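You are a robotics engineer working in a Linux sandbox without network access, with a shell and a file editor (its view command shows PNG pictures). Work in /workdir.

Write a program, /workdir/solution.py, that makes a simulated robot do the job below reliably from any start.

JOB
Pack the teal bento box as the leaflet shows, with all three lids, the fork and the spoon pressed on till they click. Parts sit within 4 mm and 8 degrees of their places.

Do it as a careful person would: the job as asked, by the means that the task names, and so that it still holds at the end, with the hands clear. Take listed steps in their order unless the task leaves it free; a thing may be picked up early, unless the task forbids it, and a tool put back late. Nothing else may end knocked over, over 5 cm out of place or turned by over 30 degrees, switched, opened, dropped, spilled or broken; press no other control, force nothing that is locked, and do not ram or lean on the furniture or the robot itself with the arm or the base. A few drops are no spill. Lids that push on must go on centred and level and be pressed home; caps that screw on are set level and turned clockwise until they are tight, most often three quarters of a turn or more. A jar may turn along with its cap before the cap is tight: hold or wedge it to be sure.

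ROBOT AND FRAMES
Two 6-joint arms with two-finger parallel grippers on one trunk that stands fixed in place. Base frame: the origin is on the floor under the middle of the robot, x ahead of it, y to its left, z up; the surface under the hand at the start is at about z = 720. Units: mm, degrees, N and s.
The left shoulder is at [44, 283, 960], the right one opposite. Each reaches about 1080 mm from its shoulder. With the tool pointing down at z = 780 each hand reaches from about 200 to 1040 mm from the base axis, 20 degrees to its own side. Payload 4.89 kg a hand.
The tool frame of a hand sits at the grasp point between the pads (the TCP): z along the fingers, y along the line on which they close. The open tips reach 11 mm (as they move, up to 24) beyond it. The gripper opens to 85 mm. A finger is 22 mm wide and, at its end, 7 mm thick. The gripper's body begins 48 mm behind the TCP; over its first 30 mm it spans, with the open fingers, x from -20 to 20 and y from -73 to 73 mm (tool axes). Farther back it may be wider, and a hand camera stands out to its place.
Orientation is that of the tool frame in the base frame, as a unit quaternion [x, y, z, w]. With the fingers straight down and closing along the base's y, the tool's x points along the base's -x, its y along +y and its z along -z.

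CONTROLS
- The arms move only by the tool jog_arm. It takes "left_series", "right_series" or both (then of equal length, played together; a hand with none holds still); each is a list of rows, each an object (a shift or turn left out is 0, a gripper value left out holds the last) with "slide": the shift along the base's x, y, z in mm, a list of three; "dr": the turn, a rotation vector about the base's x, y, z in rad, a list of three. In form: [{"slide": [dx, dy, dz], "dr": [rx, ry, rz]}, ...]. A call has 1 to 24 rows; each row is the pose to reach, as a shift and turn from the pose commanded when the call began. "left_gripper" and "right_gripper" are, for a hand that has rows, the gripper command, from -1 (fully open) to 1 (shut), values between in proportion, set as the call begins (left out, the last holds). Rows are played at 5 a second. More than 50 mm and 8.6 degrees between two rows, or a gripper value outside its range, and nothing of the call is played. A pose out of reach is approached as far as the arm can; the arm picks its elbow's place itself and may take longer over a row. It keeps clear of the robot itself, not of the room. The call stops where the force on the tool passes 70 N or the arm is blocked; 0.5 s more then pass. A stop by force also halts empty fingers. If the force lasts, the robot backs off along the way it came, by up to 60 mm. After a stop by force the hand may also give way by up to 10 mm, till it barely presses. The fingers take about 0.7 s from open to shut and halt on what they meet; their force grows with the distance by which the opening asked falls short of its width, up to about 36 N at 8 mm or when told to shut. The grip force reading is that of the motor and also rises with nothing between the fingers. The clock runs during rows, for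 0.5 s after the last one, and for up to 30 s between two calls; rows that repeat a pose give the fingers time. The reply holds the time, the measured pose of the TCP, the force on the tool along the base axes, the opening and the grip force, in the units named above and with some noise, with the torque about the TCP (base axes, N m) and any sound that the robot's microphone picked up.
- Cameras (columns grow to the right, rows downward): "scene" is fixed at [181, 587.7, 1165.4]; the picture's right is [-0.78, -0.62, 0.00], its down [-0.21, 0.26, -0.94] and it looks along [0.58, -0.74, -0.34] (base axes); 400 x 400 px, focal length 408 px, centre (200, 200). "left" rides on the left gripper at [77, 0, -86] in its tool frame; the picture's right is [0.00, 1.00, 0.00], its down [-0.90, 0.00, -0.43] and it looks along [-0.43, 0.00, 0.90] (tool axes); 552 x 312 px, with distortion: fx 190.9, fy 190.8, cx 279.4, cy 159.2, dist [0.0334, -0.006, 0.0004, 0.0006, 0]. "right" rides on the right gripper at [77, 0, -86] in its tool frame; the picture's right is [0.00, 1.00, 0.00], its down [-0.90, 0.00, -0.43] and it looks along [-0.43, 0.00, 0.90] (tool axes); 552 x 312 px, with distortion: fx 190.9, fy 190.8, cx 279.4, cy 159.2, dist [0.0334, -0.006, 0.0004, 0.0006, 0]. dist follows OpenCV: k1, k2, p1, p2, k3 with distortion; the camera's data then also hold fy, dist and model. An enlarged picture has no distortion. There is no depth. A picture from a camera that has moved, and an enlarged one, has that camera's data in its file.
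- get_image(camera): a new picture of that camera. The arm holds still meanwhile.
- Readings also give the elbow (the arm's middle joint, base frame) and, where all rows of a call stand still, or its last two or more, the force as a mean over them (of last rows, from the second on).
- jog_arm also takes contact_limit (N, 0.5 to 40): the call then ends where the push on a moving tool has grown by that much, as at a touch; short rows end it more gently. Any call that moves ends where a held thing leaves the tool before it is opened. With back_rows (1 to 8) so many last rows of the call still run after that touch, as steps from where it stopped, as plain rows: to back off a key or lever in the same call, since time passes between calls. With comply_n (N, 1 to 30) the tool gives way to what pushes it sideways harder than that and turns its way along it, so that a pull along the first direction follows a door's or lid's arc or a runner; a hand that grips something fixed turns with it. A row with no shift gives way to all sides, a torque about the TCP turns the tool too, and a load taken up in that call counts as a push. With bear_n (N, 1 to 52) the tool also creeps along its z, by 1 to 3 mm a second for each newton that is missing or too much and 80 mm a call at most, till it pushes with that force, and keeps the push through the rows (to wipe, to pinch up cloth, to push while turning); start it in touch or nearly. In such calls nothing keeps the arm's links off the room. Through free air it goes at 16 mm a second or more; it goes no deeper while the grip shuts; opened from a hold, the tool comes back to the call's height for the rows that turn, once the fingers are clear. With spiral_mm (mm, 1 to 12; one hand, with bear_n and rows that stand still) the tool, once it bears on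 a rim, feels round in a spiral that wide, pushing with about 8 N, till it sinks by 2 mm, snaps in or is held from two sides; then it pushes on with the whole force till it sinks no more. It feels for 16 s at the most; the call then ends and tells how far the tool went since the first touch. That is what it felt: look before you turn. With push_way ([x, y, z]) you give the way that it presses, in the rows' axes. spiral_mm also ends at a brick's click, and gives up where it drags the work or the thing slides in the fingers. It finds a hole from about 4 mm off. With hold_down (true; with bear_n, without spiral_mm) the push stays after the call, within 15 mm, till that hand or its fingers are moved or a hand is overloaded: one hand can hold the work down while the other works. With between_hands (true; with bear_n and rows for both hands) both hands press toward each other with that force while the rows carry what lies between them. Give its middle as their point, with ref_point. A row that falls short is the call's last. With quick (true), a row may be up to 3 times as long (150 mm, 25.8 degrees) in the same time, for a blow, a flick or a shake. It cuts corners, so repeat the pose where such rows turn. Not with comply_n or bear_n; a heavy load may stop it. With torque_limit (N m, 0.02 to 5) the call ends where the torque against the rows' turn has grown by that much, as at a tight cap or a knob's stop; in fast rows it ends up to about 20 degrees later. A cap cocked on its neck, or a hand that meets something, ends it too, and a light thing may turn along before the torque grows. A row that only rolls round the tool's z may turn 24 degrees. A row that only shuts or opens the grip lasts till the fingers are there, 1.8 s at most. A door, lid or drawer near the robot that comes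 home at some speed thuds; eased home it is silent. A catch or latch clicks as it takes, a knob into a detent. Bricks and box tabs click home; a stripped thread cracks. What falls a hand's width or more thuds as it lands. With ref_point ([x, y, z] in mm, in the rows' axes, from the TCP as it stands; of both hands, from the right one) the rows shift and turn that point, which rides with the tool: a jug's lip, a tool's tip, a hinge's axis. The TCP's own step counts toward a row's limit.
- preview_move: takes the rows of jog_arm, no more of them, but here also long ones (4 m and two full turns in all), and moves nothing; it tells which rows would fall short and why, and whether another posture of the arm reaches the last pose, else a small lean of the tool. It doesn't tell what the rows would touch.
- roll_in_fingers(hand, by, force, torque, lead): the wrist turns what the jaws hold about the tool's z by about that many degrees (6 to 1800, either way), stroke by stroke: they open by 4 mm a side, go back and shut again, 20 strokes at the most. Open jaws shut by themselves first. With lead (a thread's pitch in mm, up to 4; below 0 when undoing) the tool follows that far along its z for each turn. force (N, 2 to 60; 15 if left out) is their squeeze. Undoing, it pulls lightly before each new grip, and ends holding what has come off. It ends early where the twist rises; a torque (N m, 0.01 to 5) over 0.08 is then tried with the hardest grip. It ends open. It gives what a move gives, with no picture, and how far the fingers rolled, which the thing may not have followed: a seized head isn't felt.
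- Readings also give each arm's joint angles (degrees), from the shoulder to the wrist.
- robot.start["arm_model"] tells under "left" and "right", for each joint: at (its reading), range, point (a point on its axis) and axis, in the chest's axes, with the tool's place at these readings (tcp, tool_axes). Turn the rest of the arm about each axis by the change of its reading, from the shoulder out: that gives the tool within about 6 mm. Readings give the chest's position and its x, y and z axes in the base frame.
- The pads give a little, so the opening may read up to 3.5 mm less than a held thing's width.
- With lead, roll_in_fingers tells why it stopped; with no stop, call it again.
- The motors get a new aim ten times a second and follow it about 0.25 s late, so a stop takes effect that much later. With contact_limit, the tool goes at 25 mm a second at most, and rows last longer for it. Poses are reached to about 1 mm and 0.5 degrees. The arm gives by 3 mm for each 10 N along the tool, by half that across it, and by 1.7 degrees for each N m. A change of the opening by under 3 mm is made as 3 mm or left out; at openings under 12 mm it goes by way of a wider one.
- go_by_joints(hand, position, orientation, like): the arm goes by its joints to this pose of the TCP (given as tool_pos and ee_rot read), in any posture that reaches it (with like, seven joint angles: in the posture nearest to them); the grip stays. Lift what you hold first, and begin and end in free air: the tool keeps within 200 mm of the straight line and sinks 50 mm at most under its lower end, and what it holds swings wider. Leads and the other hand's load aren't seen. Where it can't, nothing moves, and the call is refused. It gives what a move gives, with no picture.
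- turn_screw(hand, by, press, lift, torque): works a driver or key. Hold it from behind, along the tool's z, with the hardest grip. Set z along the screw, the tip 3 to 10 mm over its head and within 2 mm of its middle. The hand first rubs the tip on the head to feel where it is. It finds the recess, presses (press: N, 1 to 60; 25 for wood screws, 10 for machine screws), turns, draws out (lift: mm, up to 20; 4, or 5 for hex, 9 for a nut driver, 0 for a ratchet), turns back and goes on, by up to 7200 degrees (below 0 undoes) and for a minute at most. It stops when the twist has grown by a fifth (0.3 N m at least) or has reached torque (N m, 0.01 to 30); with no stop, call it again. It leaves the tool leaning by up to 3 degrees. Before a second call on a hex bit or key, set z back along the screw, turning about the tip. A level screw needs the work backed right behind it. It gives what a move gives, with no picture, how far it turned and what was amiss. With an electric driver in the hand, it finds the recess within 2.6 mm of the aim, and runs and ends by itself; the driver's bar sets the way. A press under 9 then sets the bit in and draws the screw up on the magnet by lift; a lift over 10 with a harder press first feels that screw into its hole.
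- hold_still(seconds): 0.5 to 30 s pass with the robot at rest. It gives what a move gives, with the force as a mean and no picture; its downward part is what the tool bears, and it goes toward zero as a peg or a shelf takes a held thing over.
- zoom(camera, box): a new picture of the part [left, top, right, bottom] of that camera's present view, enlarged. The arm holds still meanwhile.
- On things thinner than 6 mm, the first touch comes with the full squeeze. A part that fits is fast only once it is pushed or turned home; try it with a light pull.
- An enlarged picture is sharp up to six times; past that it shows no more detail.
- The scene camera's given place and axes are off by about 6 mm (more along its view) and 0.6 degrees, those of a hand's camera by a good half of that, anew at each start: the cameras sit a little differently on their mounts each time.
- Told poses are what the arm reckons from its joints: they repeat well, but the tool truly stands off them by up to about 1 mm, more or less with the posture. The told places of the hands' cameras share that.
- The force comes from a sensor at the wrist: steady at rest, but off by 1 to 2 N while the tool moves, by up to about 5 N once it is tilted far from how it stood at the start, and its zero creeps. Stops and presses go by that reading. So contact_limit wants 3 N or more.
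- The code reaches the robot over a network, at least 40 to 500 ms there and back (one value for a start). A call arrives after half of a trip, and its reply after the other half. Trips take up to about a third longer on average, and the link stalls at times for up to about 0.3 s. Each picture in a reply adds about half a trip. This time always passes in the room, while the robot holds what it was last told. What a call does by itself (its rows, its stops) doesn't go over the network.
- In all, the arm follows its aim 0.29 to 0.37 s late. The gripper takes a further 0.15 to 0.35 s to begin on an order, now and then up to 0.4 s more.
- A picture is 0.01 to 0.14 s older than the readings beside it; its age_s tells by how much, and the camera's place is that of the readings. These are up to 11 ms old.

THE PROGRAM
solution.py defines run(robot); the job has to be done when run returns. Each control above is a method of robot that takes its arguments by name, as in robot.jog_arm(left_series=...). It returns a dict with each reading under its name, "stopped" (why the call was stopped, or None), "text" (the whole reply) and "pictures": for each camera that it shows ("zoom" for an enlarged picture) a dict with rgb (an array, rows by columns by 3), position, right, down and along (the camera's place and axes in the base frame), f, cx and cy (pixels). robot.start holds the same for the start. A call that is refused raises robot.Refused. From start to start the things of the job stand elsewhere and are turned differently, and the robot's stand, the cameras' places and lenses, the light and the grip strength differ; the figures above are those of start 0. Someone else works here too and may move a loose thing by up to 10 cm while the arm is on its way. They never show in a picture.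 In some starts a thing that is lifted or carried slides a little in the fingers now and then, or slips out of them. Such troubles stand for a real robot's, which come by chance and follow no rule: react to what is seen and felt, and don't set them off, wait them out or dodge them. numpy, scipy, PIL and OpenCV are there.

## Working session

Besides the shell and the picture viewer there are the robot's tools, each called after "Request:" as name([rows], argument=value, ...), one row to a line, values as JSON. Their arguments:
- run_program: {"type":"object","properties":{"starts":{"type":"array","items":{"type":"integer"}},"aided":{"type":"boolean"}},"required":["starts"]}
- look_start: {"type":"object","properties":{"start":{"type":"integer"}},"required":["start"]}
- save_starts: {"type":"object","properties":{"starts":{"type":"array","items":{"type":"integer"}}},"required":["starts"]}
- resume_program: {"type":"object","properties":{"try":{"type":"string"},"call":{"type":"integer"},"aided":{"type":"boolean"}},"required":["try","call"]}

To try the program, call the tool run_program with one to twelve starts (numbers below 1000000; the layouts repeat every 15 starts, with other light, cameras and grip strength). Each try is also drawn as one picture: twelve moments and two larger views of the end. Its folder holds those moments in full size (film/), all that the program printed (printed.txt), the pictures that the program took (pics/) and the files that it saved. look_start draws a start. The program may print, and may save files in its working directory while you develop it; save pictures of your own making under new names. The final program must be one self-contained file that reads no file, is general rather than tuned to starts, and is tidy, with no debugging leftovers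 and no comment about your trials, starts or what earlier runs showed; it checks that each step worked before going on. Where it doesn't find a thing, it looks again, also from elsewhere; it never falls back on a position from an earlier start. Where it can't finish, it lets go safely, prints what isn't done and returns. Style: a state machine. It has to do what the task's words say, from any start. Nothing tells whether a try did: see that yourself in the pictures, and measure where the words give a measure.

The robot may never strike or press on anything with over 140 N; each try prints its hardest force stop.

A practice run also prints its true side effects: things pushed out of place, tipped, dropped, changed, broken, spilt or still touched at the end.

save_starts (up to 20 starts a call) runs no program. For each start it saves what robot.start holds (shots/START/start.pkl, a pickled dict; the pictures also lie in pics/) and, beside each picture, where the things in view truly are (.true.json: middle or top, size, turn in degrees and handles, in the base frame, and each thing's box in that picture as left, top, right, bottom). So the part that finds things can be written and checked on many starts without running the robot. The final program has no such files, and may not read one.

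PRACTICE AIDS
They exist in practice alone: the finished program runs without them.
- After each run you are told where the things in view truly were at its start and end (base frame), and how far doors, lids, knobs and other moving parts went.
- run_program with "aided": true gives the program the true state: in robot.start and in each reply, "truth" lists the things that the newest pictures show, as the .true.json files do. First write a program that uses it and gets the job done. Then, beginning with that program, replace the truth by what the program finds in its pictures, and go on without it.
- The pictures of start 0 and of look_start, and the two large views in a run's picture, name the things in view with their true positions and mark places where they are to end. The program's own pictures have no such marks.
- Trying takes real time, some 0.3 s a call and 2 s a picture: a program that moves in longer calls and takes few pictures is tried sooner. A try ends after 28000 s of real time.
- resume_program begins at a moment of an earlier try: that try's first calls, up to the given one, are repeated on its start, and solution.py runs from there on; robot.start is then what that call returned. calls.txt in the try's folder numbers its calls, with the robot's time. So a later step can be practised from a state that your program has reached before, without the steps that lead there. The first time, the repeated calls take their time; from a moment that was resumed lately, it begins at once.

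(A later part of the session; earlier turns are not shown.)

Request:
run_program(starts=[224,225,226,227,228,229,230,231,232,233,234,235])

```text
start 224: the program ran to its end; ended at 1015 s after 474 calls; force stops 0; side effects: none; picture: runs/029_start224/film.png
truly, at the start (base frame, mm): green box divider middle [817.0, 415.0, 747.0], turned -90.0 degrees; green box divider middle [817.0, 380.0, 747.0], turned -90.0 degrees; tofu spread pot middle [939.0, 293.0, 739.0], turned -23.0 degrees; pepper spread pot middle [877.0, 215.0, 743.0], turned -90.0 degrees; green broccoli cup middle [797.0, 310.0, 747.0], turned -90.0 degrees; yellow carrot cup middle [797.0, 215.0, 747.0], turned -90.0 degrees; pinwheel wrap middle [717.0, 310.0, 742.0], turned -90.0 degrees; pinwheel wrap middle [704.0, 224.0, 742.0], turned -30.0 degrees; red food pick middle [565.0, 86.0, 726.0], turned -169.0 degrees; blue ice pack middle [604.0, -73.0, 738.0], turned -44.0 degrees; purple pot lid middle [650.0, 343.0, 734.0], turned -103.0 degrees; purple pot lid middle [615.0, 207.0, 734.0], turned 37.0 degrees; green bento lid middle [829.0, -260.0, 746.0], turned -90.0 degrees; orange lunch fork middle [697.0, -256.0, 741.0], turned -90.0 degrees; pink lunch spoon middle [637.0, -256.0, 741.0], turned -90.0 degrees; red pusher middle [692.0, 590.0, 763.0], turned -90.0 degrees
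truly, at the end (base frame, mm): green box divider middle [799.0, 58.0, 751.0], turned -90.0 degrees; green box divider middle [799.0, -16.0, 751.0], turned -90.0 degrees; tofu spread pot middle [763.0, -53.0, 747.0], turned -89.0 degrees; pepper spread pot middle [837.0, -54.0, 747.0], turned -139.0 degrees; green broccoli cup middle [761.0, 21.0, 751.0], turned -150.0 degrees; yellow carrot cup middle [835.0, 20.0, 751.0], turned -31.0 degrees; pinwheel wrap middle [836.0, 95.0, 746.0], turned -132.0 degrees; pinwheel wrap middle [761.0, 95.0, 746.0], turned -60.0 degrees; red food pick middle [836.0, 96.0, 755.0], turned -137.0 degrees; blue ice pack middle [847.0, 21.0, 790.0], turned -90.0 degrees; purple pot lid middle [763.0, -53.0, 760.0], turned -154.0 degrees; purple pot lid middle [837.0, -54.0, 760.0], turned -153.0 degrees; green bento lid middle [799.0, 21.0, 788.0], turned -90.0 degrees; orange lunch fork middle [767.0, 20.0, 790.0], turned -90.0 degrees; pink lunch spoon middle [735.0, 20.0, 790.0], turned -90.0 degrees; black sign middle [618.0, -565.0, 762.0], turned -90.0 degrees
Trouble: the wrap is no longer in the hand
The box is packed.

start 225: the program ran to its end; ended at 1185 s after 565 calls; force stops 0; side effects: none; picture: runs/029_start225/film.png
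truly, at the start (base frame, mm): green box divider middle [817.0, 215.0, 747.0], turned -90.0 degrees; green box divider middle [817.0, 180.0, 747.0], turned -90.0 degrees; tofu spread pot middle [937.0, 151.0, 739.0], turned 167.0 degrees; pepper spread pot middle [895.0, 61.0, 743.0], turned -179.0 degrees; green broccoli cup middle [699.0, 211.0, 747.0], turned -168.0 degrees; yellow carrot cup middle [817.0, -12.0, 747.0], turned -21.0 degrees; pinwheel wrap middle [652.0, 137.0, 742.0], turned 86.0 degrees; red food pick middle [606.0, -187.0, 735.0], turned 97.0 degrees; pinwheel wrap middle [631.0, 55.0, 742.0], turned 63.0 degrees; red food pick middle [699.0, 17.0, 735.0], turned 34.0 degrees; blue ice pack middle [664.0, -265.0, 738.0], turned -104.0 degrees; purple pot lid middle [795.0, 101.0, 734.0], turned -39.0 degrees; purple pot lid middle [622.0, -41.0, 734.0], turned -10.0 degrees; green bento lid middle [825.0, -448.0, 746.0], turned 83.0 degrees; orange lunch fork middle [697.0, -456.0, 741.0], turned -90.0 degrees; pink lunch spoon middle [637.0, -456.0, 741.0], turned -90.0 degrees
truly, at the end (base frame, mm): green box divider middle [799.0, -143.0, 751.0], turned -90.0 degrees; green box divider middle [799.0, -217.0, 751.0], turned -90.0 degrees; tofu spread pot middle [762.0, -255.0, 747.0], turned 155.0 degrees; pepper spread pot middle [837.0, -255.0, 747.0], turned 111.0 degrees; green broccoli cup middle [761.0, -180.0, 751.0], turned -23.0 degrees; yellow carrot cup middle [834.0, -180.0, 751.0], turned -111.0 degrees; pinwheel wrap middle [761.0, -105.0, 746.0], turned 57.0 degrees; red food pick middle [761.0, -105.0, 755.0], turned 76.0 degrees; pinwheel wrap middle [834.0, -106.0, 746.0], turned 83.0 degrees; red food pick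 middle [834.0, -105.0, 755.0], turned 73.0 degrees; blue ice pack middle [848.0, -180.0, 790.0], turned -90.0 degrees; purple pot lid middle [837.0, -255.0, 760.0], turned -133.0 degrees; purple pot lid middle [762.0, -255.0, 760.0], turned -179.0 degrees; green bento lid middle [798.0, -180.0, 788.0], turned -90.0 degrees; orange lunch fork middle [766.0, -181.0, 790.0], turned -90.0 degrees; pink lunch spoon middle [734.0, -182.0, 790.0], turned -90.0 degrees
Trouble: stopped in row 4 (right hand): the held thing left the tool; the commanded pose is now the measured one
Trouble: stopped in row 4 (right hand): the held thing left the tool; the commanded pose is now the measured one
Trouble: stopped in row 13 (right hand): the held thing left the tool; the commanded pose is now the measured one
The box is packed.

start 226: the program ran to its end; ended at 1232 s after 628 calls; force stops 0; side effects: none; picture: runs/029_start226/film.png
truly, at the start (base frame, mm): green box divider middle [867.0, 265.0, 747.0], turned -90.0 degrees; green box divider middle [867.0, 230.0, 747.0], turned -90.0 degrees; tofu spread pot middle [986.0, 177.0, 739.0], turned 94.0 degrees; pepper spread pot middle [936.0, 46.0, 743.0], turned 36.0 degrees; green broccoli cup middle [863.0, 158.0, 747.0], turned -81.0 degrees; yellow carrot cup middle [664.0, 218.0, 747.0], turned -14.0 degrees; pinwheel wrap middle [652.0, -99.0, 742.0], turned 2.0 degrees; red food pick middle [769.0, 103.0, 735.0], turned 91.0 degrees; pinwheel wrap middle [822.0, 83.0, 742.0], turned 77.0 degrees; red food pick middle [835.0, 37.0, 735.0], turned -84.0 degrees; blue ice pack middle [674.0, -224.0, 738.0], turned 32.0 degrees; purple pot lid middle [744.0, 191.0, 734.0], turned 78.0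 degrees; purple pot lid middle [650.0, 43.0, 734.0], turned 167.0 degrees; green bento lid middle [901.0, -454.0, 746.0], turned -88.0 degrees; orange lunch fork middle [747.0, -406.0, 741.0], turned -90.0 degrees; pink lunch spoon middle [687.0, -406.0, 741.0], turned -90.0 degrees
truly, at the end (base frame, mm): green box divider middle [850.0, -166.0, 751.0], turned -90.0 degrees; green box divider middle [849.0, -93.0, 751.0], turned -90.0 degrees; tofu spread pot middle [813.0, -205.0, 747.0], turned 109.0 degrees; pepper spread pot middle [887.0, -205.0, 747.0], turned -44.0 degrees; green broccoli cup middle [811.0, -130.0, 751.0], turned -125.0 degrees; yellow carrot cup middle [886.0, -130.0, 751.0], turned -84.0 degrees; pinwheel wrap middle [884.0, -54.0, 746.0], turned 43.0 degrees; red food pick middle [810.0, -55.0, 755.0], turned 73.0 degrees; pinwheel wrap middle [810.0, -55.0, 746.0], turned 78.0 degrees; red food pick middle [884.0, -54.0, 755.0], turned -165.0 degrees; blue ice pack middle [897.0, -128.0, 791.0], turned 90.0 degrees; purple pot lid middle [813.0, -205.0, 760.0], turned -138.0 degrees; purple pot lid middle [887.0, -205.0, 760.0], turned -166.0 degrees; green bento lid middle [848.0, -130.0, 789.0], turned -90.0 degrees; orange lunch fork middle [816.0, -131.0, 791.0], turned -89.0 degrees; pink lunch spoon middle [784.0, -132.0, 791.0], turned -89.0 degrees
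Trouble: stopped in row 7 (right hand): the held thing left the tool; the commanded pose is now the measured one
Trouble: stopped in row 10 (right hand): the held thing left the tool; the commanded pose is now the measured one
Trouble: the fingers did not get hold of the pick
Trouble: stopped in row 7 (right hand): the held thing left the tool; the commanded pose is now the measured one
The box is packed.

start 227: the program ran to its end; ended at 877 s after 450 calls; force stops 0; side effects: none; picture: runs/029_start227/film.png
truly, at the start (base frame, mm): green box divider middle [817.0, 365.0, 747.0], turned -90.0 degrees; green box divider middle [817.0, 330.0, 747.0], turned -90.0 degrees; tofu spread pot middle [714.0, 245.0, 743.0], turned -101.0 degrees; pepper spread pot middle [909.0, 161.0, 743.0], turned -14.0 degrees; green broccoli cup middle [835.0, 238.0, 747.0], turned -147.0 degrees; yellow carrot cup middle [797.0, 165.0, 747.0], turned -90.0 degrees; pinwheel wrap middle [611.0, 295.0, 742.0], turned -12.0 degrees; red food pick middle [706.0, 318.0, 735.0], turned 95.0 degrees; pinwheel wrap middle [706.0, 128.0, 742.0], turned -155.0 degrees; red food pick middle [778.0, -164.0, 735.0], turned 107.0 degrees; blue ice pack middle [607.0, -122.0, 738.0], turned 71.0 degrees; purple pot lid middle [914.0, 252.0, 734.0], turned 177.0 degrees; purple pot lid middle [609.0, 108.0, 734.0], turned 92.0 degrees; green bento lid middle [848.0, -373.0, 746.0], turned 95.0 degrees; orange lunch fork middle [697.0, -306.0, 741.0], turned -90.0 degrees; pink lunch spoon middle [637.0, -306.0, 741.0], turned -90.0 degrees
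truly, at the end (base frame, mm): green box divider middle [798.0, 7.0, 751.0], turned -90.0 degrees; green box divider middle [799.0, -67.0, 751.0], turned -90.0 degrees; tofu spread pot middle [761.0, -105.0, 747.0], turned -133.0 degrees; pepper spread pot middle [836.0, -105.0, 747.0], turned -74.0 degrees; green broccoli cup middle [761.0, -30.0, 751.0], turned 162.0 degrees; yellow carrot cup middle [834.0, -31.0, 751.0], turned -133.0 degrees; pinwheel wrap middle [761.0, 45.0, 746.0], turned -67.0 degrees; red food pick middle [835.0, 46.0, 755.0], turned 77.0 degrees; pinwheel wrap middle [835.0, 45.0, 746.0], turned 162.0 degrees; blue ice pack middle [847.0, -29.0, 791.0], turned 89.0 degrees; purple pot lid middle [761.0, -105.0, 760.0], turned -82.0 degrees; purple pot lid middle [836.0, -105.0, 760.0], turned -88.0 degrees; green bento lid middle [797.0, -30.0, 789.0], turned -90.0 degrees; orange lunch fork middle [765.0, -31.0, 791.0], turned -90.0 degrees; pink lunch spoon middle [733.0, -31.0, 791.0], turned -90.0 degrees; black sign middle [618.0, -615.0, 762.0], turned -90.0 degrees
The box is packed.

start 228: the program ran to its end; ended at 853 s after 395 calls; force stops 0; side effects: none; picture: runs/029_start228/film.png
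truly, at the start (base frame, mm): green box divider middle [817.0, 315.0, 747.0], turned -90.0 degrees; green box divider middle [817.0, 280.0, 747.0], turned -90.0 degrees; tofu spread pot middle [935.0, 203.0, 739.0], turned 64.0 degrees; pepper spread pot middle [877.0, 115.0, 743.0], turned -90.0 degrees; green broccoli cup middle [790.0, 229.0, 747.0], turned -61.0 degrees; yellow carrot cup middle [653.0, 279.0, 747.0], turned 172.0 degrees; pinwheel wrap middle [708.0, 134.0, 742.0], turned 92.0 degrees; red food pick middle [817.0, 121.0, 735.0], turned -127.0 degrees; pinwheel wrap middle [581.0, 254.0, 739.0], turned 21.0 degrees; red food pick middle [790.0, 61.0, 735.0], turned 173.0 degrees; blue ice pack middle [614.0, -195.0, 738.0], turned 57.0 degrees; purple pot lid middle [586.0, -45.0, 732.0], turned -91.0 degrees; purple pot lid middle [616.0, 93.0, 734.0], turned -103.0 degrees; green bento lid middle [829.0, -360.0, 746.0], turned -90.0 degrees; orange lunch fork middle [697.0, -356.0, 741.0], turned -90.0 degrees; pink lunch spoon middle [637.0, -356.0, 741.0], turned -90.0 degrees
truly, at the end (base frame, mm): green box divider middle [798.0, -42.0, 751.0], turned -90.0 degrees; green box divider middle [798.0, -116.0, 751.0], turned -90.0 degrees; tofu spread pot middle [760.0, -155.0, 747.0], turned -7.0 degrees; green broccoli cup middle [760.0, -79.0, 751.0], turned -97.0 degrees; yellow carrot cup middle [834.0, -79.0, 751.0], turned 180.0 degrees; pinwheel wrap middle [761.0, -4.0, 746.0], turned 64.0 degrees; pinwheel wrap middle [835.0, -4.0, 746.0], turned -23.0 degrees; red food pick middle [761.0, -4.0, 755.0], turned 92.0 degrees; blue ice pack middle [847.0, -79.0, 791.0], turned 90.0 degrees; purple pot lid middle [836.0,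 -154.0, 760.0], turned -2.0 degrees; purple pot lid middle [760.0, -155.0, 761.0], turned -106.0 degrees; green bento lid middle [798.0, -79.0, 789.0], turned -90.0 degrees; orange lunch fork middle [766.0, -80.0, 791.0], turned -90.0 degrees; pink lunch spoon middle [734.0, -80.0, 791.0], turned -90.0 degrees; red pusher middle [692.0, 490.0, 763.0], turned -90.0 degrees; black sign middle [618.0, -665.0, 762.0], turned -90.0 degrees
The box is packed.

start 229: the program ran to its end; ended at 1061 s after 527 calls; force stops 0; side effects: none; picture: runs/029_start229/film.png
truly, at the start (base frame, mm): green box divider middle [867.0, 365.0, 747.0], turned -90.0 degrees; green box divider middle [867.0, 330.0, 747.0], turned -90.0 degrees; tofu spread pot middle [741.0, 289.0, 743.0], turned -5.0 degrees; pepper spread pot middle [944.0, 221.0, 743.0], turned 32.0 degrees; green broccoli cup middle [860.0, 250.0, 747.0], turned 16.0 degrees; yellow carrot cup middle [847.0, 165.0, 747.0], turned -90.0 degrees; pinwheel wrap middle [652.0, 268.0, 742.0], turned -55.0 degrees; red food pick middle [729.0, 54.0, 735.0], turned 175.0 degrees; pinwheel wrap middle [777.0, 141.0, 742.0], turned -127.0 degrees; red food pick middle [647.0, -156.0, 735.0], turned -92.0 degrees; blue ice pack middle [627.0, -31.0, 735.0], turned -95.0 degrees; purple pot lid middle [731.0, 365.0, 734.0], turned -25.0 degrees; purple pot lid middle [663.0, 113.0, 734.0], turned 123.0 degrees; green bento lid middle [879.0, -310.0, 746.0], turned -90.0 degrees; orange lunch fork middle [747.0, -306.0, 741.0], turned -90.0 degrees; pink lunch spoon middle [687.0, -306.0, 741.0], turned -90.0 degrees
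truly, at the end (base frame, mm): green box divider middle [848.0, 7.0, 751.0], turned -90.0 degrees; green box divider middle [847.0, -67.0, 751.0], turned -90.0 degrees; tofu spread pot middle [811.0, -105.0, 747.0], turned -59.0 degrees; pepper spread pot middle [886.0, -105.0, 747.0], turned -8.0 degrees; green broccoli cup middle [810.0, -29.0, 751.0], turned -31.0 degrees; yellow carrot cup middle [885.0, -30.0, 751.0], turned -131.0 degrees; pinwheel wrap middle [885.0, 46.0, 746.0], turned -92.0 degrees; red food pick middle [809.0, 45.0, 755.0], turned 101.0 degrees; pinwheel wrap middle [810.0, 45.0, 746.0], turned -61.0 degrees; red food pick middle [885.0, 46.0, 755.0], turned -39.0 degrees; blue ice pack middle [895.0, -30.0, 791.0], turned 90.0 degrees; purple pot lid middle [811.0, -105.0, 760.0], turned -69.0 degrees; purple pot lid middle [886.0, -105.0, 760.0], turned 41.0 degrees; green bento lid middle [848.0, -30.0, 789.0], turned -90.0 degrees; orange lunch fork middle [816.0, -31.0, 791.0], turned -90.0 degrees; pink lunch spoon middle [784.0, -31.0, 791.0], turned -90.0 degrees
Trouble: the fingers did not get hold of the pepper pot
Trouble: stopped in row 6 (left hand): the held thing left the tool; the commanded pose is now the measured one
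The box is packed.

start 230: the program ran to its end; ended at 1090 s after 499 calls; force stops 0; side effects: none; picture: runs/029_start230/film.png
truly, at the start (base frame, mm): green box divider middle [917.0, 315.0, 747.0], turned -90.0 degrees; green box divider middle [917.0, 280.0, 747.0], turned -90.0 degrees; tofu spread pot middle [1016.0, 196.0, 743.0], turned 151.0 degrees; pepper spread pot middle [977.0, 115.0, 743.0], turned -90.0 degrees; green broccoli cup middle [923.0, 202.0, 747.0], turned 116.0 degrees; yellow carrot cup middle [862.0, 88.0, 747.0], turned -123.0 degrees; pinwheel wrap middle [725.0, 266.0, 742.0], turned -12.0 degrees; red food pick middle [808.0, 98.0, 735.0], turned -87.0 degrees; pinwheel wrap middle [697.0, -41.0, 742.0], turned 25.0 degrees; red food pick middle [781.0, -110.0, 735.0], turned -2.0 degrees; blue ice pack middle [716.0, -160.0, 738.0], turned 173.0 degrees; purple pot lid middle [801.0, 224.0, 734.0], turned 3.0 degrees; purple pot lid middle [759.0, 40.0, 734.0], turned 152.0 degrees; green bento lid middle [929.0, -360.0, 746.0], turned -90.0 degrees; orange lunch fork middle [797.0, -356.0, 741.0], turned -90.0 degrees; pink lunch spoon middle [737.0, -356.0, 741.0], turned -90.0 degrees
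truly, at the end (base frame, mm): green box divider middle [898.0, -116.0, 751.0], turned -90.0 degrees; green box divider middle [898.0, -43.0, 751.0], turned -90.0 degrees; tofu spread pot middle [862.0, -154.0, 747.0], turned -178.0 degrees; pepper spread pot middle [936.0, -154.0, 747.0], turned -62.0 degrees; green broccoli cup middle [861.0, -79.0, 751.0], turned 74.0 degrees; yellow carrot cup middle [935.0, -80.0, 751.0], turned -108.0 degrees; pinwheel wrap middle [934.0, -6.0, 746.0], turned -2.0 degrees; red food pick middle [934.0, -6.0, 755.0], turned 75.0 degrees; pinwheel wrap middle [861.0, -5.0, 746.0], turned 50.0 degrees; red food pick middle [861.0, -5.0, 755.0], turned 75.0 degrees; blue ice pack middle [948.0, -80.0, 791.0], turned 91.0 degrees; purple pot lid middle [862.0, -154.0, 760.0], turned 75.0 degrees; purple pot lid middle [936.0, -154.0, 761.0], turned 135.0 degrees; green bento lid middle [898.0, -80.0, 789.0], turned -90.0 degrees; orange lunch fork middle [866.0, -81.0, 791.0], turned -90.0 degrees; pink lunch spoon middle [834.0, -81.0, 791.0], turned -90.0 degrees
Trouble: stopped in row 7 (right hand): the held thing left the tool; the commanded pose is now the measured one
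The box is packed.

start 231: the program ran to its end; ended at 1001 s after 484 calls; force stops 0; side effects: none; picture: runs/029_start231/film.png
truly, at the start (base frame, mm): green box divider middle [917.0, 215.0, 747.0], turned -90.0 degrees; green box divider middle [917.0, 180.0, 747.0], turned -90.0 degrees; tofu spread pot middle [675.0, 141.0, 739.0], turned -138.0 degrees; pepper spread pot middle [817.0, -4.0, 743.0], turned 139.0 degrees; green broccoli cup middle [882.0, 75.0, 747.0], turned -76.0 degrees; yellow carrot cup middle [763.0, 193.0, 747.0], turned 20.0 degrees; pinwheel wrap middle [893.0, -12.0, 742.0], turned -22.0 degrees; red food pick middle [919.0, -321.0, 735.0], turned 115.0 degrees; pinwheel wrap middle [702.0, -138.0, 742.0], turned -95.0 degrees; red food pick middle [753.0, 102.0, 735.0], turned 10.0 degrees; blue ice pack middle [746.0, -270.0, 738.0], turned -54.0 degrees; purple pot lid middle [998.0, 39.0, 734.0], turned 92.0 degrees; purple pot lid middle [678.0, -23.0, 731.0], turned -84.0 degrees; green bento lid middle [924.0, -518.0, 746.0], turned -99.0 degrees; orange lunch fork middle [797.0, -456.0, 741.0], turned -90.0 degrees; pink lunch spoon middle [737.0, -456.0, 741.0], turned -90.0 degrees
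truly, at the end (base frame, mm): green box divider middle [899.0, -144.0, 751.0], turned -90.0 degrees; green box divider middle [898.0, -217.0, 751.0], turned -90.0 degrees; tofu spread pot middle [863.0, -256.0, 747.0], turned -131.0 degrees; pepper spread pot middle [937.0, -256.0, 747.0], turned 161.0 degrees; green broccoli cup middle [860.0, -181.0, 751.0], turned 21.0 degrees; yellow carrot cup middle [935.0, -180.0, 751.0], turned 34.0 degrees; pinwheel wrap middle [861.0, -106.0, 746.0], turned 16.0 degrees; pinwheel wrap middle [934.0, -105.0, 746.0], turned -37.0 degrees; red food pick middle [934.0, -105.0, 755.0], turned 113.0 degrees; blue ice pack middle [947.0, -180.0, 791.0], turned 90.0 degrees; purple pot lid middle [863.0, -256.0, 760.0], turned 80.0 degrees; purple pot lid middle [937.0, -256.0, 760.0], turned 13.0 degrees; green bento lid middle [898.0, -180.0, 789.0], turned -90.0 degrees; orange lunch fork middle [866.0, -181.0, 791.0], turned -90.0 degrees; pink lunch spoon middle [834.0, -182.0, 791.0], turned -90.0 degrees
The box is packed.

start 232: the program ran to its end; ended at 935 s after 476 calls; force stops 0; side effects: none; picture: runs/029_start232/film.png
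truly, at the start (base frame, mm): green box divider middle [917.0, 265.0, 747.0], turned -90.0 degrees; green box divider middle [917.0, 230.0, 747.0], turned -90.0 degrees; tofu spread pot middle [1007.0, 170.0, 743.0], turned 73.0 degrees; pepper spread pot middle [977.0, 65.0, 743.0], turned -90.0 degrees; green broccoli cup middle [877.0, 168.0, 747.0], turned 50.0 degrees; yellow carrot cup middle [899.0, 31.0, 747.0], turned -143.0 degrees; pinwheel wrap middle [746.0, 223.0, 742.0], turned -94.0 degrees; red food pick middle [698.0, 54.0, 735.0], turned 62.0 degrees; pinwheel wrap middle [786.0, 41.0, 742.0], turned -46.0 degrees; red food pick middle [692.0, -20.0, 735.0], turned -103.0 degrees; blue ice pack middle [740.0, -266.0, 738.0], turned -111.0 degrees; purple pot lid middle [782.0, 142.0, 734.0], turned -65.0 degrees; purple pot lid middle [681.0, -81.0, 731.0], turned 1.0 degrees; green bento lid middle [929.0, -410.0, 746.0], turned -90.0 degrees; orange lunch fork middle [797.0, -406.0, 741.0], turned -90.0 degrees; pink lunch spoon middle [737.0, -406.0, 741.0], turned -90.0 degrees
truly, at the end (base frame, mm): green box divider middle [899.0, -93.0, 751.0], turned -90.0 degrees; green box divider middle [900.0, -167.0, 751.0], turned -90.0 degrees; tofu spread pot middle [863.0, -204.0, 747.0], turned 8.0 degrees; green broccoli cup middle [861.0, -129.0, 751.0], turned 144.0 degrees; yellow carrot cup middle [936.0, -130.0, 751.0], turned -157.0 degrees; pinwheel wrap middle [934.0, -55.0, 746.0], turned -60.0 degrees; red food pick middle [862.0, -56.0, 755.0], turned 76.0 degrees; pinwheel wrap middle [862.0, -55.0, 746.0], turned -19.0 degrees; red food pick middle [934.0, -55.0, 755.0], turned -10.0 degrees; blue ice pack middle [948.0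, -129.0, 790.0], turned -90.0 degrees; purple pot lid middle [937.0, -205.0, 760.0], turned 178.0 degrees; purple pot lid middle [863.0, -204.0, 760.0], turned -10.0 degrees; green bento lid middle [899.0, -130.0, 788.0], turned -90.0 degrees; orange lunch fork middle [867.0, -131.0, 790.0], turned -90.0 degrees; pink lunch spoon middle [835.0, -131.0, 790.0], turned -90.0 degrees
Trouble: stopped in row 8 (right hand): the held thing left the tool; the commanded pose is now the measured one
The box is packed.

start 233: the program ran to its end; ended at 1036 s after 422 calls; force stops 0; side effects: none; picture: runs/029_start233/film.png
truly, at the start (base frame, mm): green box divider middle [817.0, 365.0, 747.0], turned -90.0 degrees; green box divider middle [817.0, 330.0, 747.0], turned -90.0 degrees; tofu spread pot middle [934.0, 250.0, 740.0], turned -5.0 degrees; pepper spread pot middle [580.0, 12.0, 740.0], turned 115.0 degrees; green broccoli cup middle [799.0, 276.0, 747.0], turned 139.0 degrees; yellow carrot cup middle [797.0, 165.0, 747.0], turned -90.0 degrees; pinwheel wrap middle [704.0, 202.0, 742.0], turned 93.0 degrees; red food pick middle [621.0, 67.0, 735.0], turned -115.0 degrees; pinwheel wrap middle [621.0, 311.0, 742.0], turned -60.0 degrees; red food pick middle [632.0, -54.0, 735.0], turned -86.0 degrees; blue ice pack middle [634.0, -115.0, 738.0], turned 169.0 degrees; purple pot lid middle [714.0, 272.0, 734.0], turned 167.0 degrees; purple pot lid middle [637.0, 125.0, 734.0], turned 90.0 degrees; green bento lid middle [829.0, -310.0, 746.0], turned -90.0 degrees; orange lunch fork middle [697.0, -306.0, 741.0], turned -90.0 degrees; pink lunch spoon middle [637.0, -306.0, 741.0], turned -90.0 degrees
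truly, at the end (base frame, mm): green box divider middle [796.0, -68.0, 751.0], turned -91.0 degrees; green box divider middle [798.0, 6.0, 751.0], turned -91.0 degrees; tofu spread pot middle [759.0, -106.0, 747.0], turned -74.0 degrees; pepper spread pot middle [833.0, -106.0, 747.0], turned 133.0 degrees; green broccoli cup middle [761.0, -30.0, 751.0], turned 83.0 degrees; yellow carrot cup middle [834.0, -31.0, 751.0], turned -129.0 degrees; pinwheel wrap middle [761.0, 45.0, 746.0], turned 144.0 degrees; red food pick middle [836.0, 44.0, 755.0], turned 107.0 degrees; pinwheel wrap middle [836.0, 43.0, 746.0], turned -108.0 degrees; red food pick middle [761.0, 45.0, 755.0], turned 104.0 degrees; blue ice pack middle [845.0, -32.0, 791.0], turned -91.0 degrees; purple pot lid middle [759.0, -106.0, 760.0], turned 152.0 degrees; purple pot lid middle [833.0, -106.0, 760.0], turned 173.0 degrees; green bento lid middle [797.0, -31.0, 789.0], turned -91.0 degrees; orange lunch fork middle [765.0, -32.0, 791.0], turned -91.0 degrees; pink lunch spoon middle [733.0, -32.0, 791.0], turned -91.0 degrees
The box is packed.

start 234: the program ran to its end; ended at 1232 s after 548 calls; force stops 0; side effects: none; picture: runs/029_start234/film.png
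truly, at the start (base frame, mm): green box divider middle [917.0, 365.0, 747.0], turned -90.0 degrees; green box divider middle [917.0, 330.0, 747.0], turned -90.0 degrees; tofu spread pot middle [1015.0, 264.0, 743.0], turned -62.0 degrees; pepper spread pot middle [1001.0, 178.0, 743.0], turned 75.0 degrees; green broccoli cup middle [897.0, 260.0, 747.0], turned -90.0 degrees; yellow carrot cup middle [908.0, 144.0, 747.0], turned -161.0 degrees; pinwheel wrap middle [817.0, 260.0, 742.0], turned -90.0 degrees; red food pick middle [692.0, 144.0, 735.0], turned 82.0 degrees; pinwheel wrap middle [825.0, 148.0, 742.0], turned -137.0 degrees; red food pick middle [693.0, 97.0, 735.0], turned 102.0 degrees; blue ice pack middle [696.0, -21.0, 738.0], turned -98.0 degrees; purple pot lid middle [743.0, 269.0, 734.0], turned -104.0 degrees; purple pot lid middle [800.0, 397.0, 732.0], turned 94.0 degrees; green bento lid middle [970.0, -387.0, 746.0], turned -34.0 degrees; orange lunch fork middle [797.0, -306.0, 741.0], turned -90.0 degrees; pink lunch spoon middle [737.0, -306.0, 741.0], turned -90.0 degrees
truly, at the end (base frame, mm): green box divider middle [899.0, 7.0, 751.0], turned -90.0 degrees; green box divider middle [899.0, -67.0, 751.0], turned -90.0 degrees; tofu spread pot middle [861.0, -105.0, 747.0], turned -86.0 degrees; pepper spread pot middle [937.0, -105.0, 747.0], turned 12.0 degrees; green broccoli cup middle [861.0, -29.0, 751.0], turned -152.0 degrees; pinwheel wrap middle [934.0, 45.0, 746.0], turned 176.0 degrees; red food pick middle [861.0, 45.0, 755.0], turned 76.0 degrees; pinwheel wrap middle [861.0, 45.0, 746.0], turned -77.0 degrees; red food pick middle [934.0, 45.0, 755.0], turned -160.0 degrees; blue ice pack middle [948.0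, -30.0, 791.0], turned -90.0 degrees; purple pot lid middle [937.0, -105.0, 760.0], turned -100.0 degrees; purple pot lid middle [861.0, -105.0, 760.0], turned -103.0 degrees; green bento lid middle [898.0, -30.0, 789.0], turned -90.0 degrees; orange lunch fork middle [866.0, -31.0, 791.0], turned -90.0 degrees; pink lunch spoon middle [834.0, -32.0, 791.0], turned -90.0 degrees; black sign middle [718.0, -615.0, 762.0], turned -90.0 degrees
Trouble: the pick has slid too far in the fingers
Trouble: the pick has slid too far in the fingers
Trouble: the pick has slid too far in the fingers
The box is packed.

start 235: the program ran to its end; ended at 892 s after 423 calls; force stops 0; side effects: none; picture: runs/029_start235/film.png
truly, at the start (base frame, mm): green box divider middle [867.0, 365.0, 747.0], turned -90.0 degrees; green box divider middle [867.0, 330.0, 747.0], turned -90.0 degrees; tofu spread pot middle [969.0, 266.0, 743.0], turned -18.0 degrees; pepper spread pot middle [923.0, 178.0, 743.0], turned 37.0 degrees; green broccoli cup middle [756.0, 205.0, 747.0], turned -81.0 degrees; yellow carrot cup middle [847.0, 210.0, 747.0], turned 176.0 degrees; pinwheel wrap middle [752.0, 354.0, 742.0], turned -110.0 degrees; red food pick middle [655.0, 292.0, 735.0], turned 77.0 degrees; pinwheel wrap middle [631.0, -93.0, 739.0], turned 61.0 degrees; red food pick middle [705.0, -117.0, 735.0], turned -25.0 degrees; blue ice pack middle [834.0, -209.0, 738.0], turned 173.0 degrees; purple pot lid middle [643.0, 45.0, 734.0], turned 20.0 degrees; purple pot lid middle [647.0, 147.0, 734.0], turned 46.0 degrees; green bento lid middle [942.0, -378.0, 745.0], turned -159.0 degrees; orange lunch fork middle [747.0, -306.0, 741.0], turned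 -90.0 degrees; pink lunch spoon middle [687.0, -306.0, 741.0], turned -90.0 degrees
truly, at the end (base frame, mm): green box divider middle [849.0, -66.0, 751.0], turned -90.0 degrees; green box divider middle [849.0, 7.0, 751.0], turned -90.0 degrees; tofu spread pot middle [812.0, -104.0, 747.0], turned -15.0 degrees; pepper spread pot middle [887.0, -105.0, 747.0], turned -52.0 degrees; green broccoli cup middle [810.0, -30.0, 751.0], turned -121.0 degrees; yellow carrot cup middle [884.0, -29.0, 751.0], turned 106.0 degrees; pinwheel wrap middle [810.0, 46.0, 746.0], turned -162.0 degrees; red food pick middle [884.0, 45.0, 755.0], turned 104.0 degrees; pinwheel wrap middle [885.0, 45.0, 746.0], turned -22.0 degrees; red food pick middle [811.0, 46.0, 755.0], turned 163.0 degrees; blue ice pack middle [898.0, -29.0, 790.0], turned 90.0 degrees; purple pot lid middle [887.0, -105.0, 760.0], turned 56.0 degrees; purple pot lid middle [812.0, -104.0, 760.0], turned -161.0 degrees; green bento lid middle [848.0, -29.0, 788.0], turned -90.0 degrees; orange lunch fork middle [816.0, -30.0, 790.0], turned -90.0 degrees; pink lunch spoon middle [784.0, -31.0, 790.0], turned -90.0 degrees
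The box is packed.
```

```bash
cd /workdir && python dev/audit.py 029 | head -120
```

```text
224 472 snaps 11111  sv2 ex2 in4 ho0 mr0 pa0  258:wrap is no longer in hand
225 563 snaps 11111  sv4 ex3 in5 ho0 mr0 pa0 {'right divider': 3, 'tofu pot': 2} 56:DROP | 99:DROP | 482:DROP
226 626 snaps 11111  sv5 ex4 in7 ho0 mr0 pa0 {'tofu pot': 3, "pepper pot's lid": 2, 'carrot cup': 2, 'fork': 2} 155:DROP | 252:DROP | 402:fingers did not get hold of pick | 530:DROP
227 448 snaps 11111  sv2 ex2 in2 ho0 mr0 pa0 {'back wrap': 2} 
228 393 snaps 11111  sv1 ex0 in2 ho0 mr0 pa0 {'tofu pot': 2} 
229 525 snaps 11111  sv3 ex3 in4 ho0 mr1 pa0 {'pepper pot': 2, 'back wrap': 2} 96:fingers did not get hold of pepp | 267:DROP
230 497 snaps 11111  sv2 ex1 in4 ho0 mr0 pa0 {'pepper pot': 2, 'tofu pot': 2, 'front wrap': 2, "front wrap's pick": 3} 279:DROP
231 482 snaps 11111  sv2 ex3 in3 ho0 mr0 pa0 {'pepper pot': 2, "tofu pot's lid": 2} 
232 474 snaps 11111  sv1 ex0 in3 ho0 mr0 pa0 {'tofu pot': 2} 267:DROP
233 420 snaps 11111  sv1 ex0 in2 ho0 mr0 pa0  
234 546 snaps 11111  sv2 ex3 in6 ho0 mr0 pa1 {'big lid': 2} 288:pick has slid too far in fingers | 294:pick has slid too far in fingers | 300:pick has slid too far in fingers
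235 421 snaps 11111  sv1 ex0 in2 ho0 mr0 pa0  186:judged pot lid [2.5, -0.0, 0.0]
```

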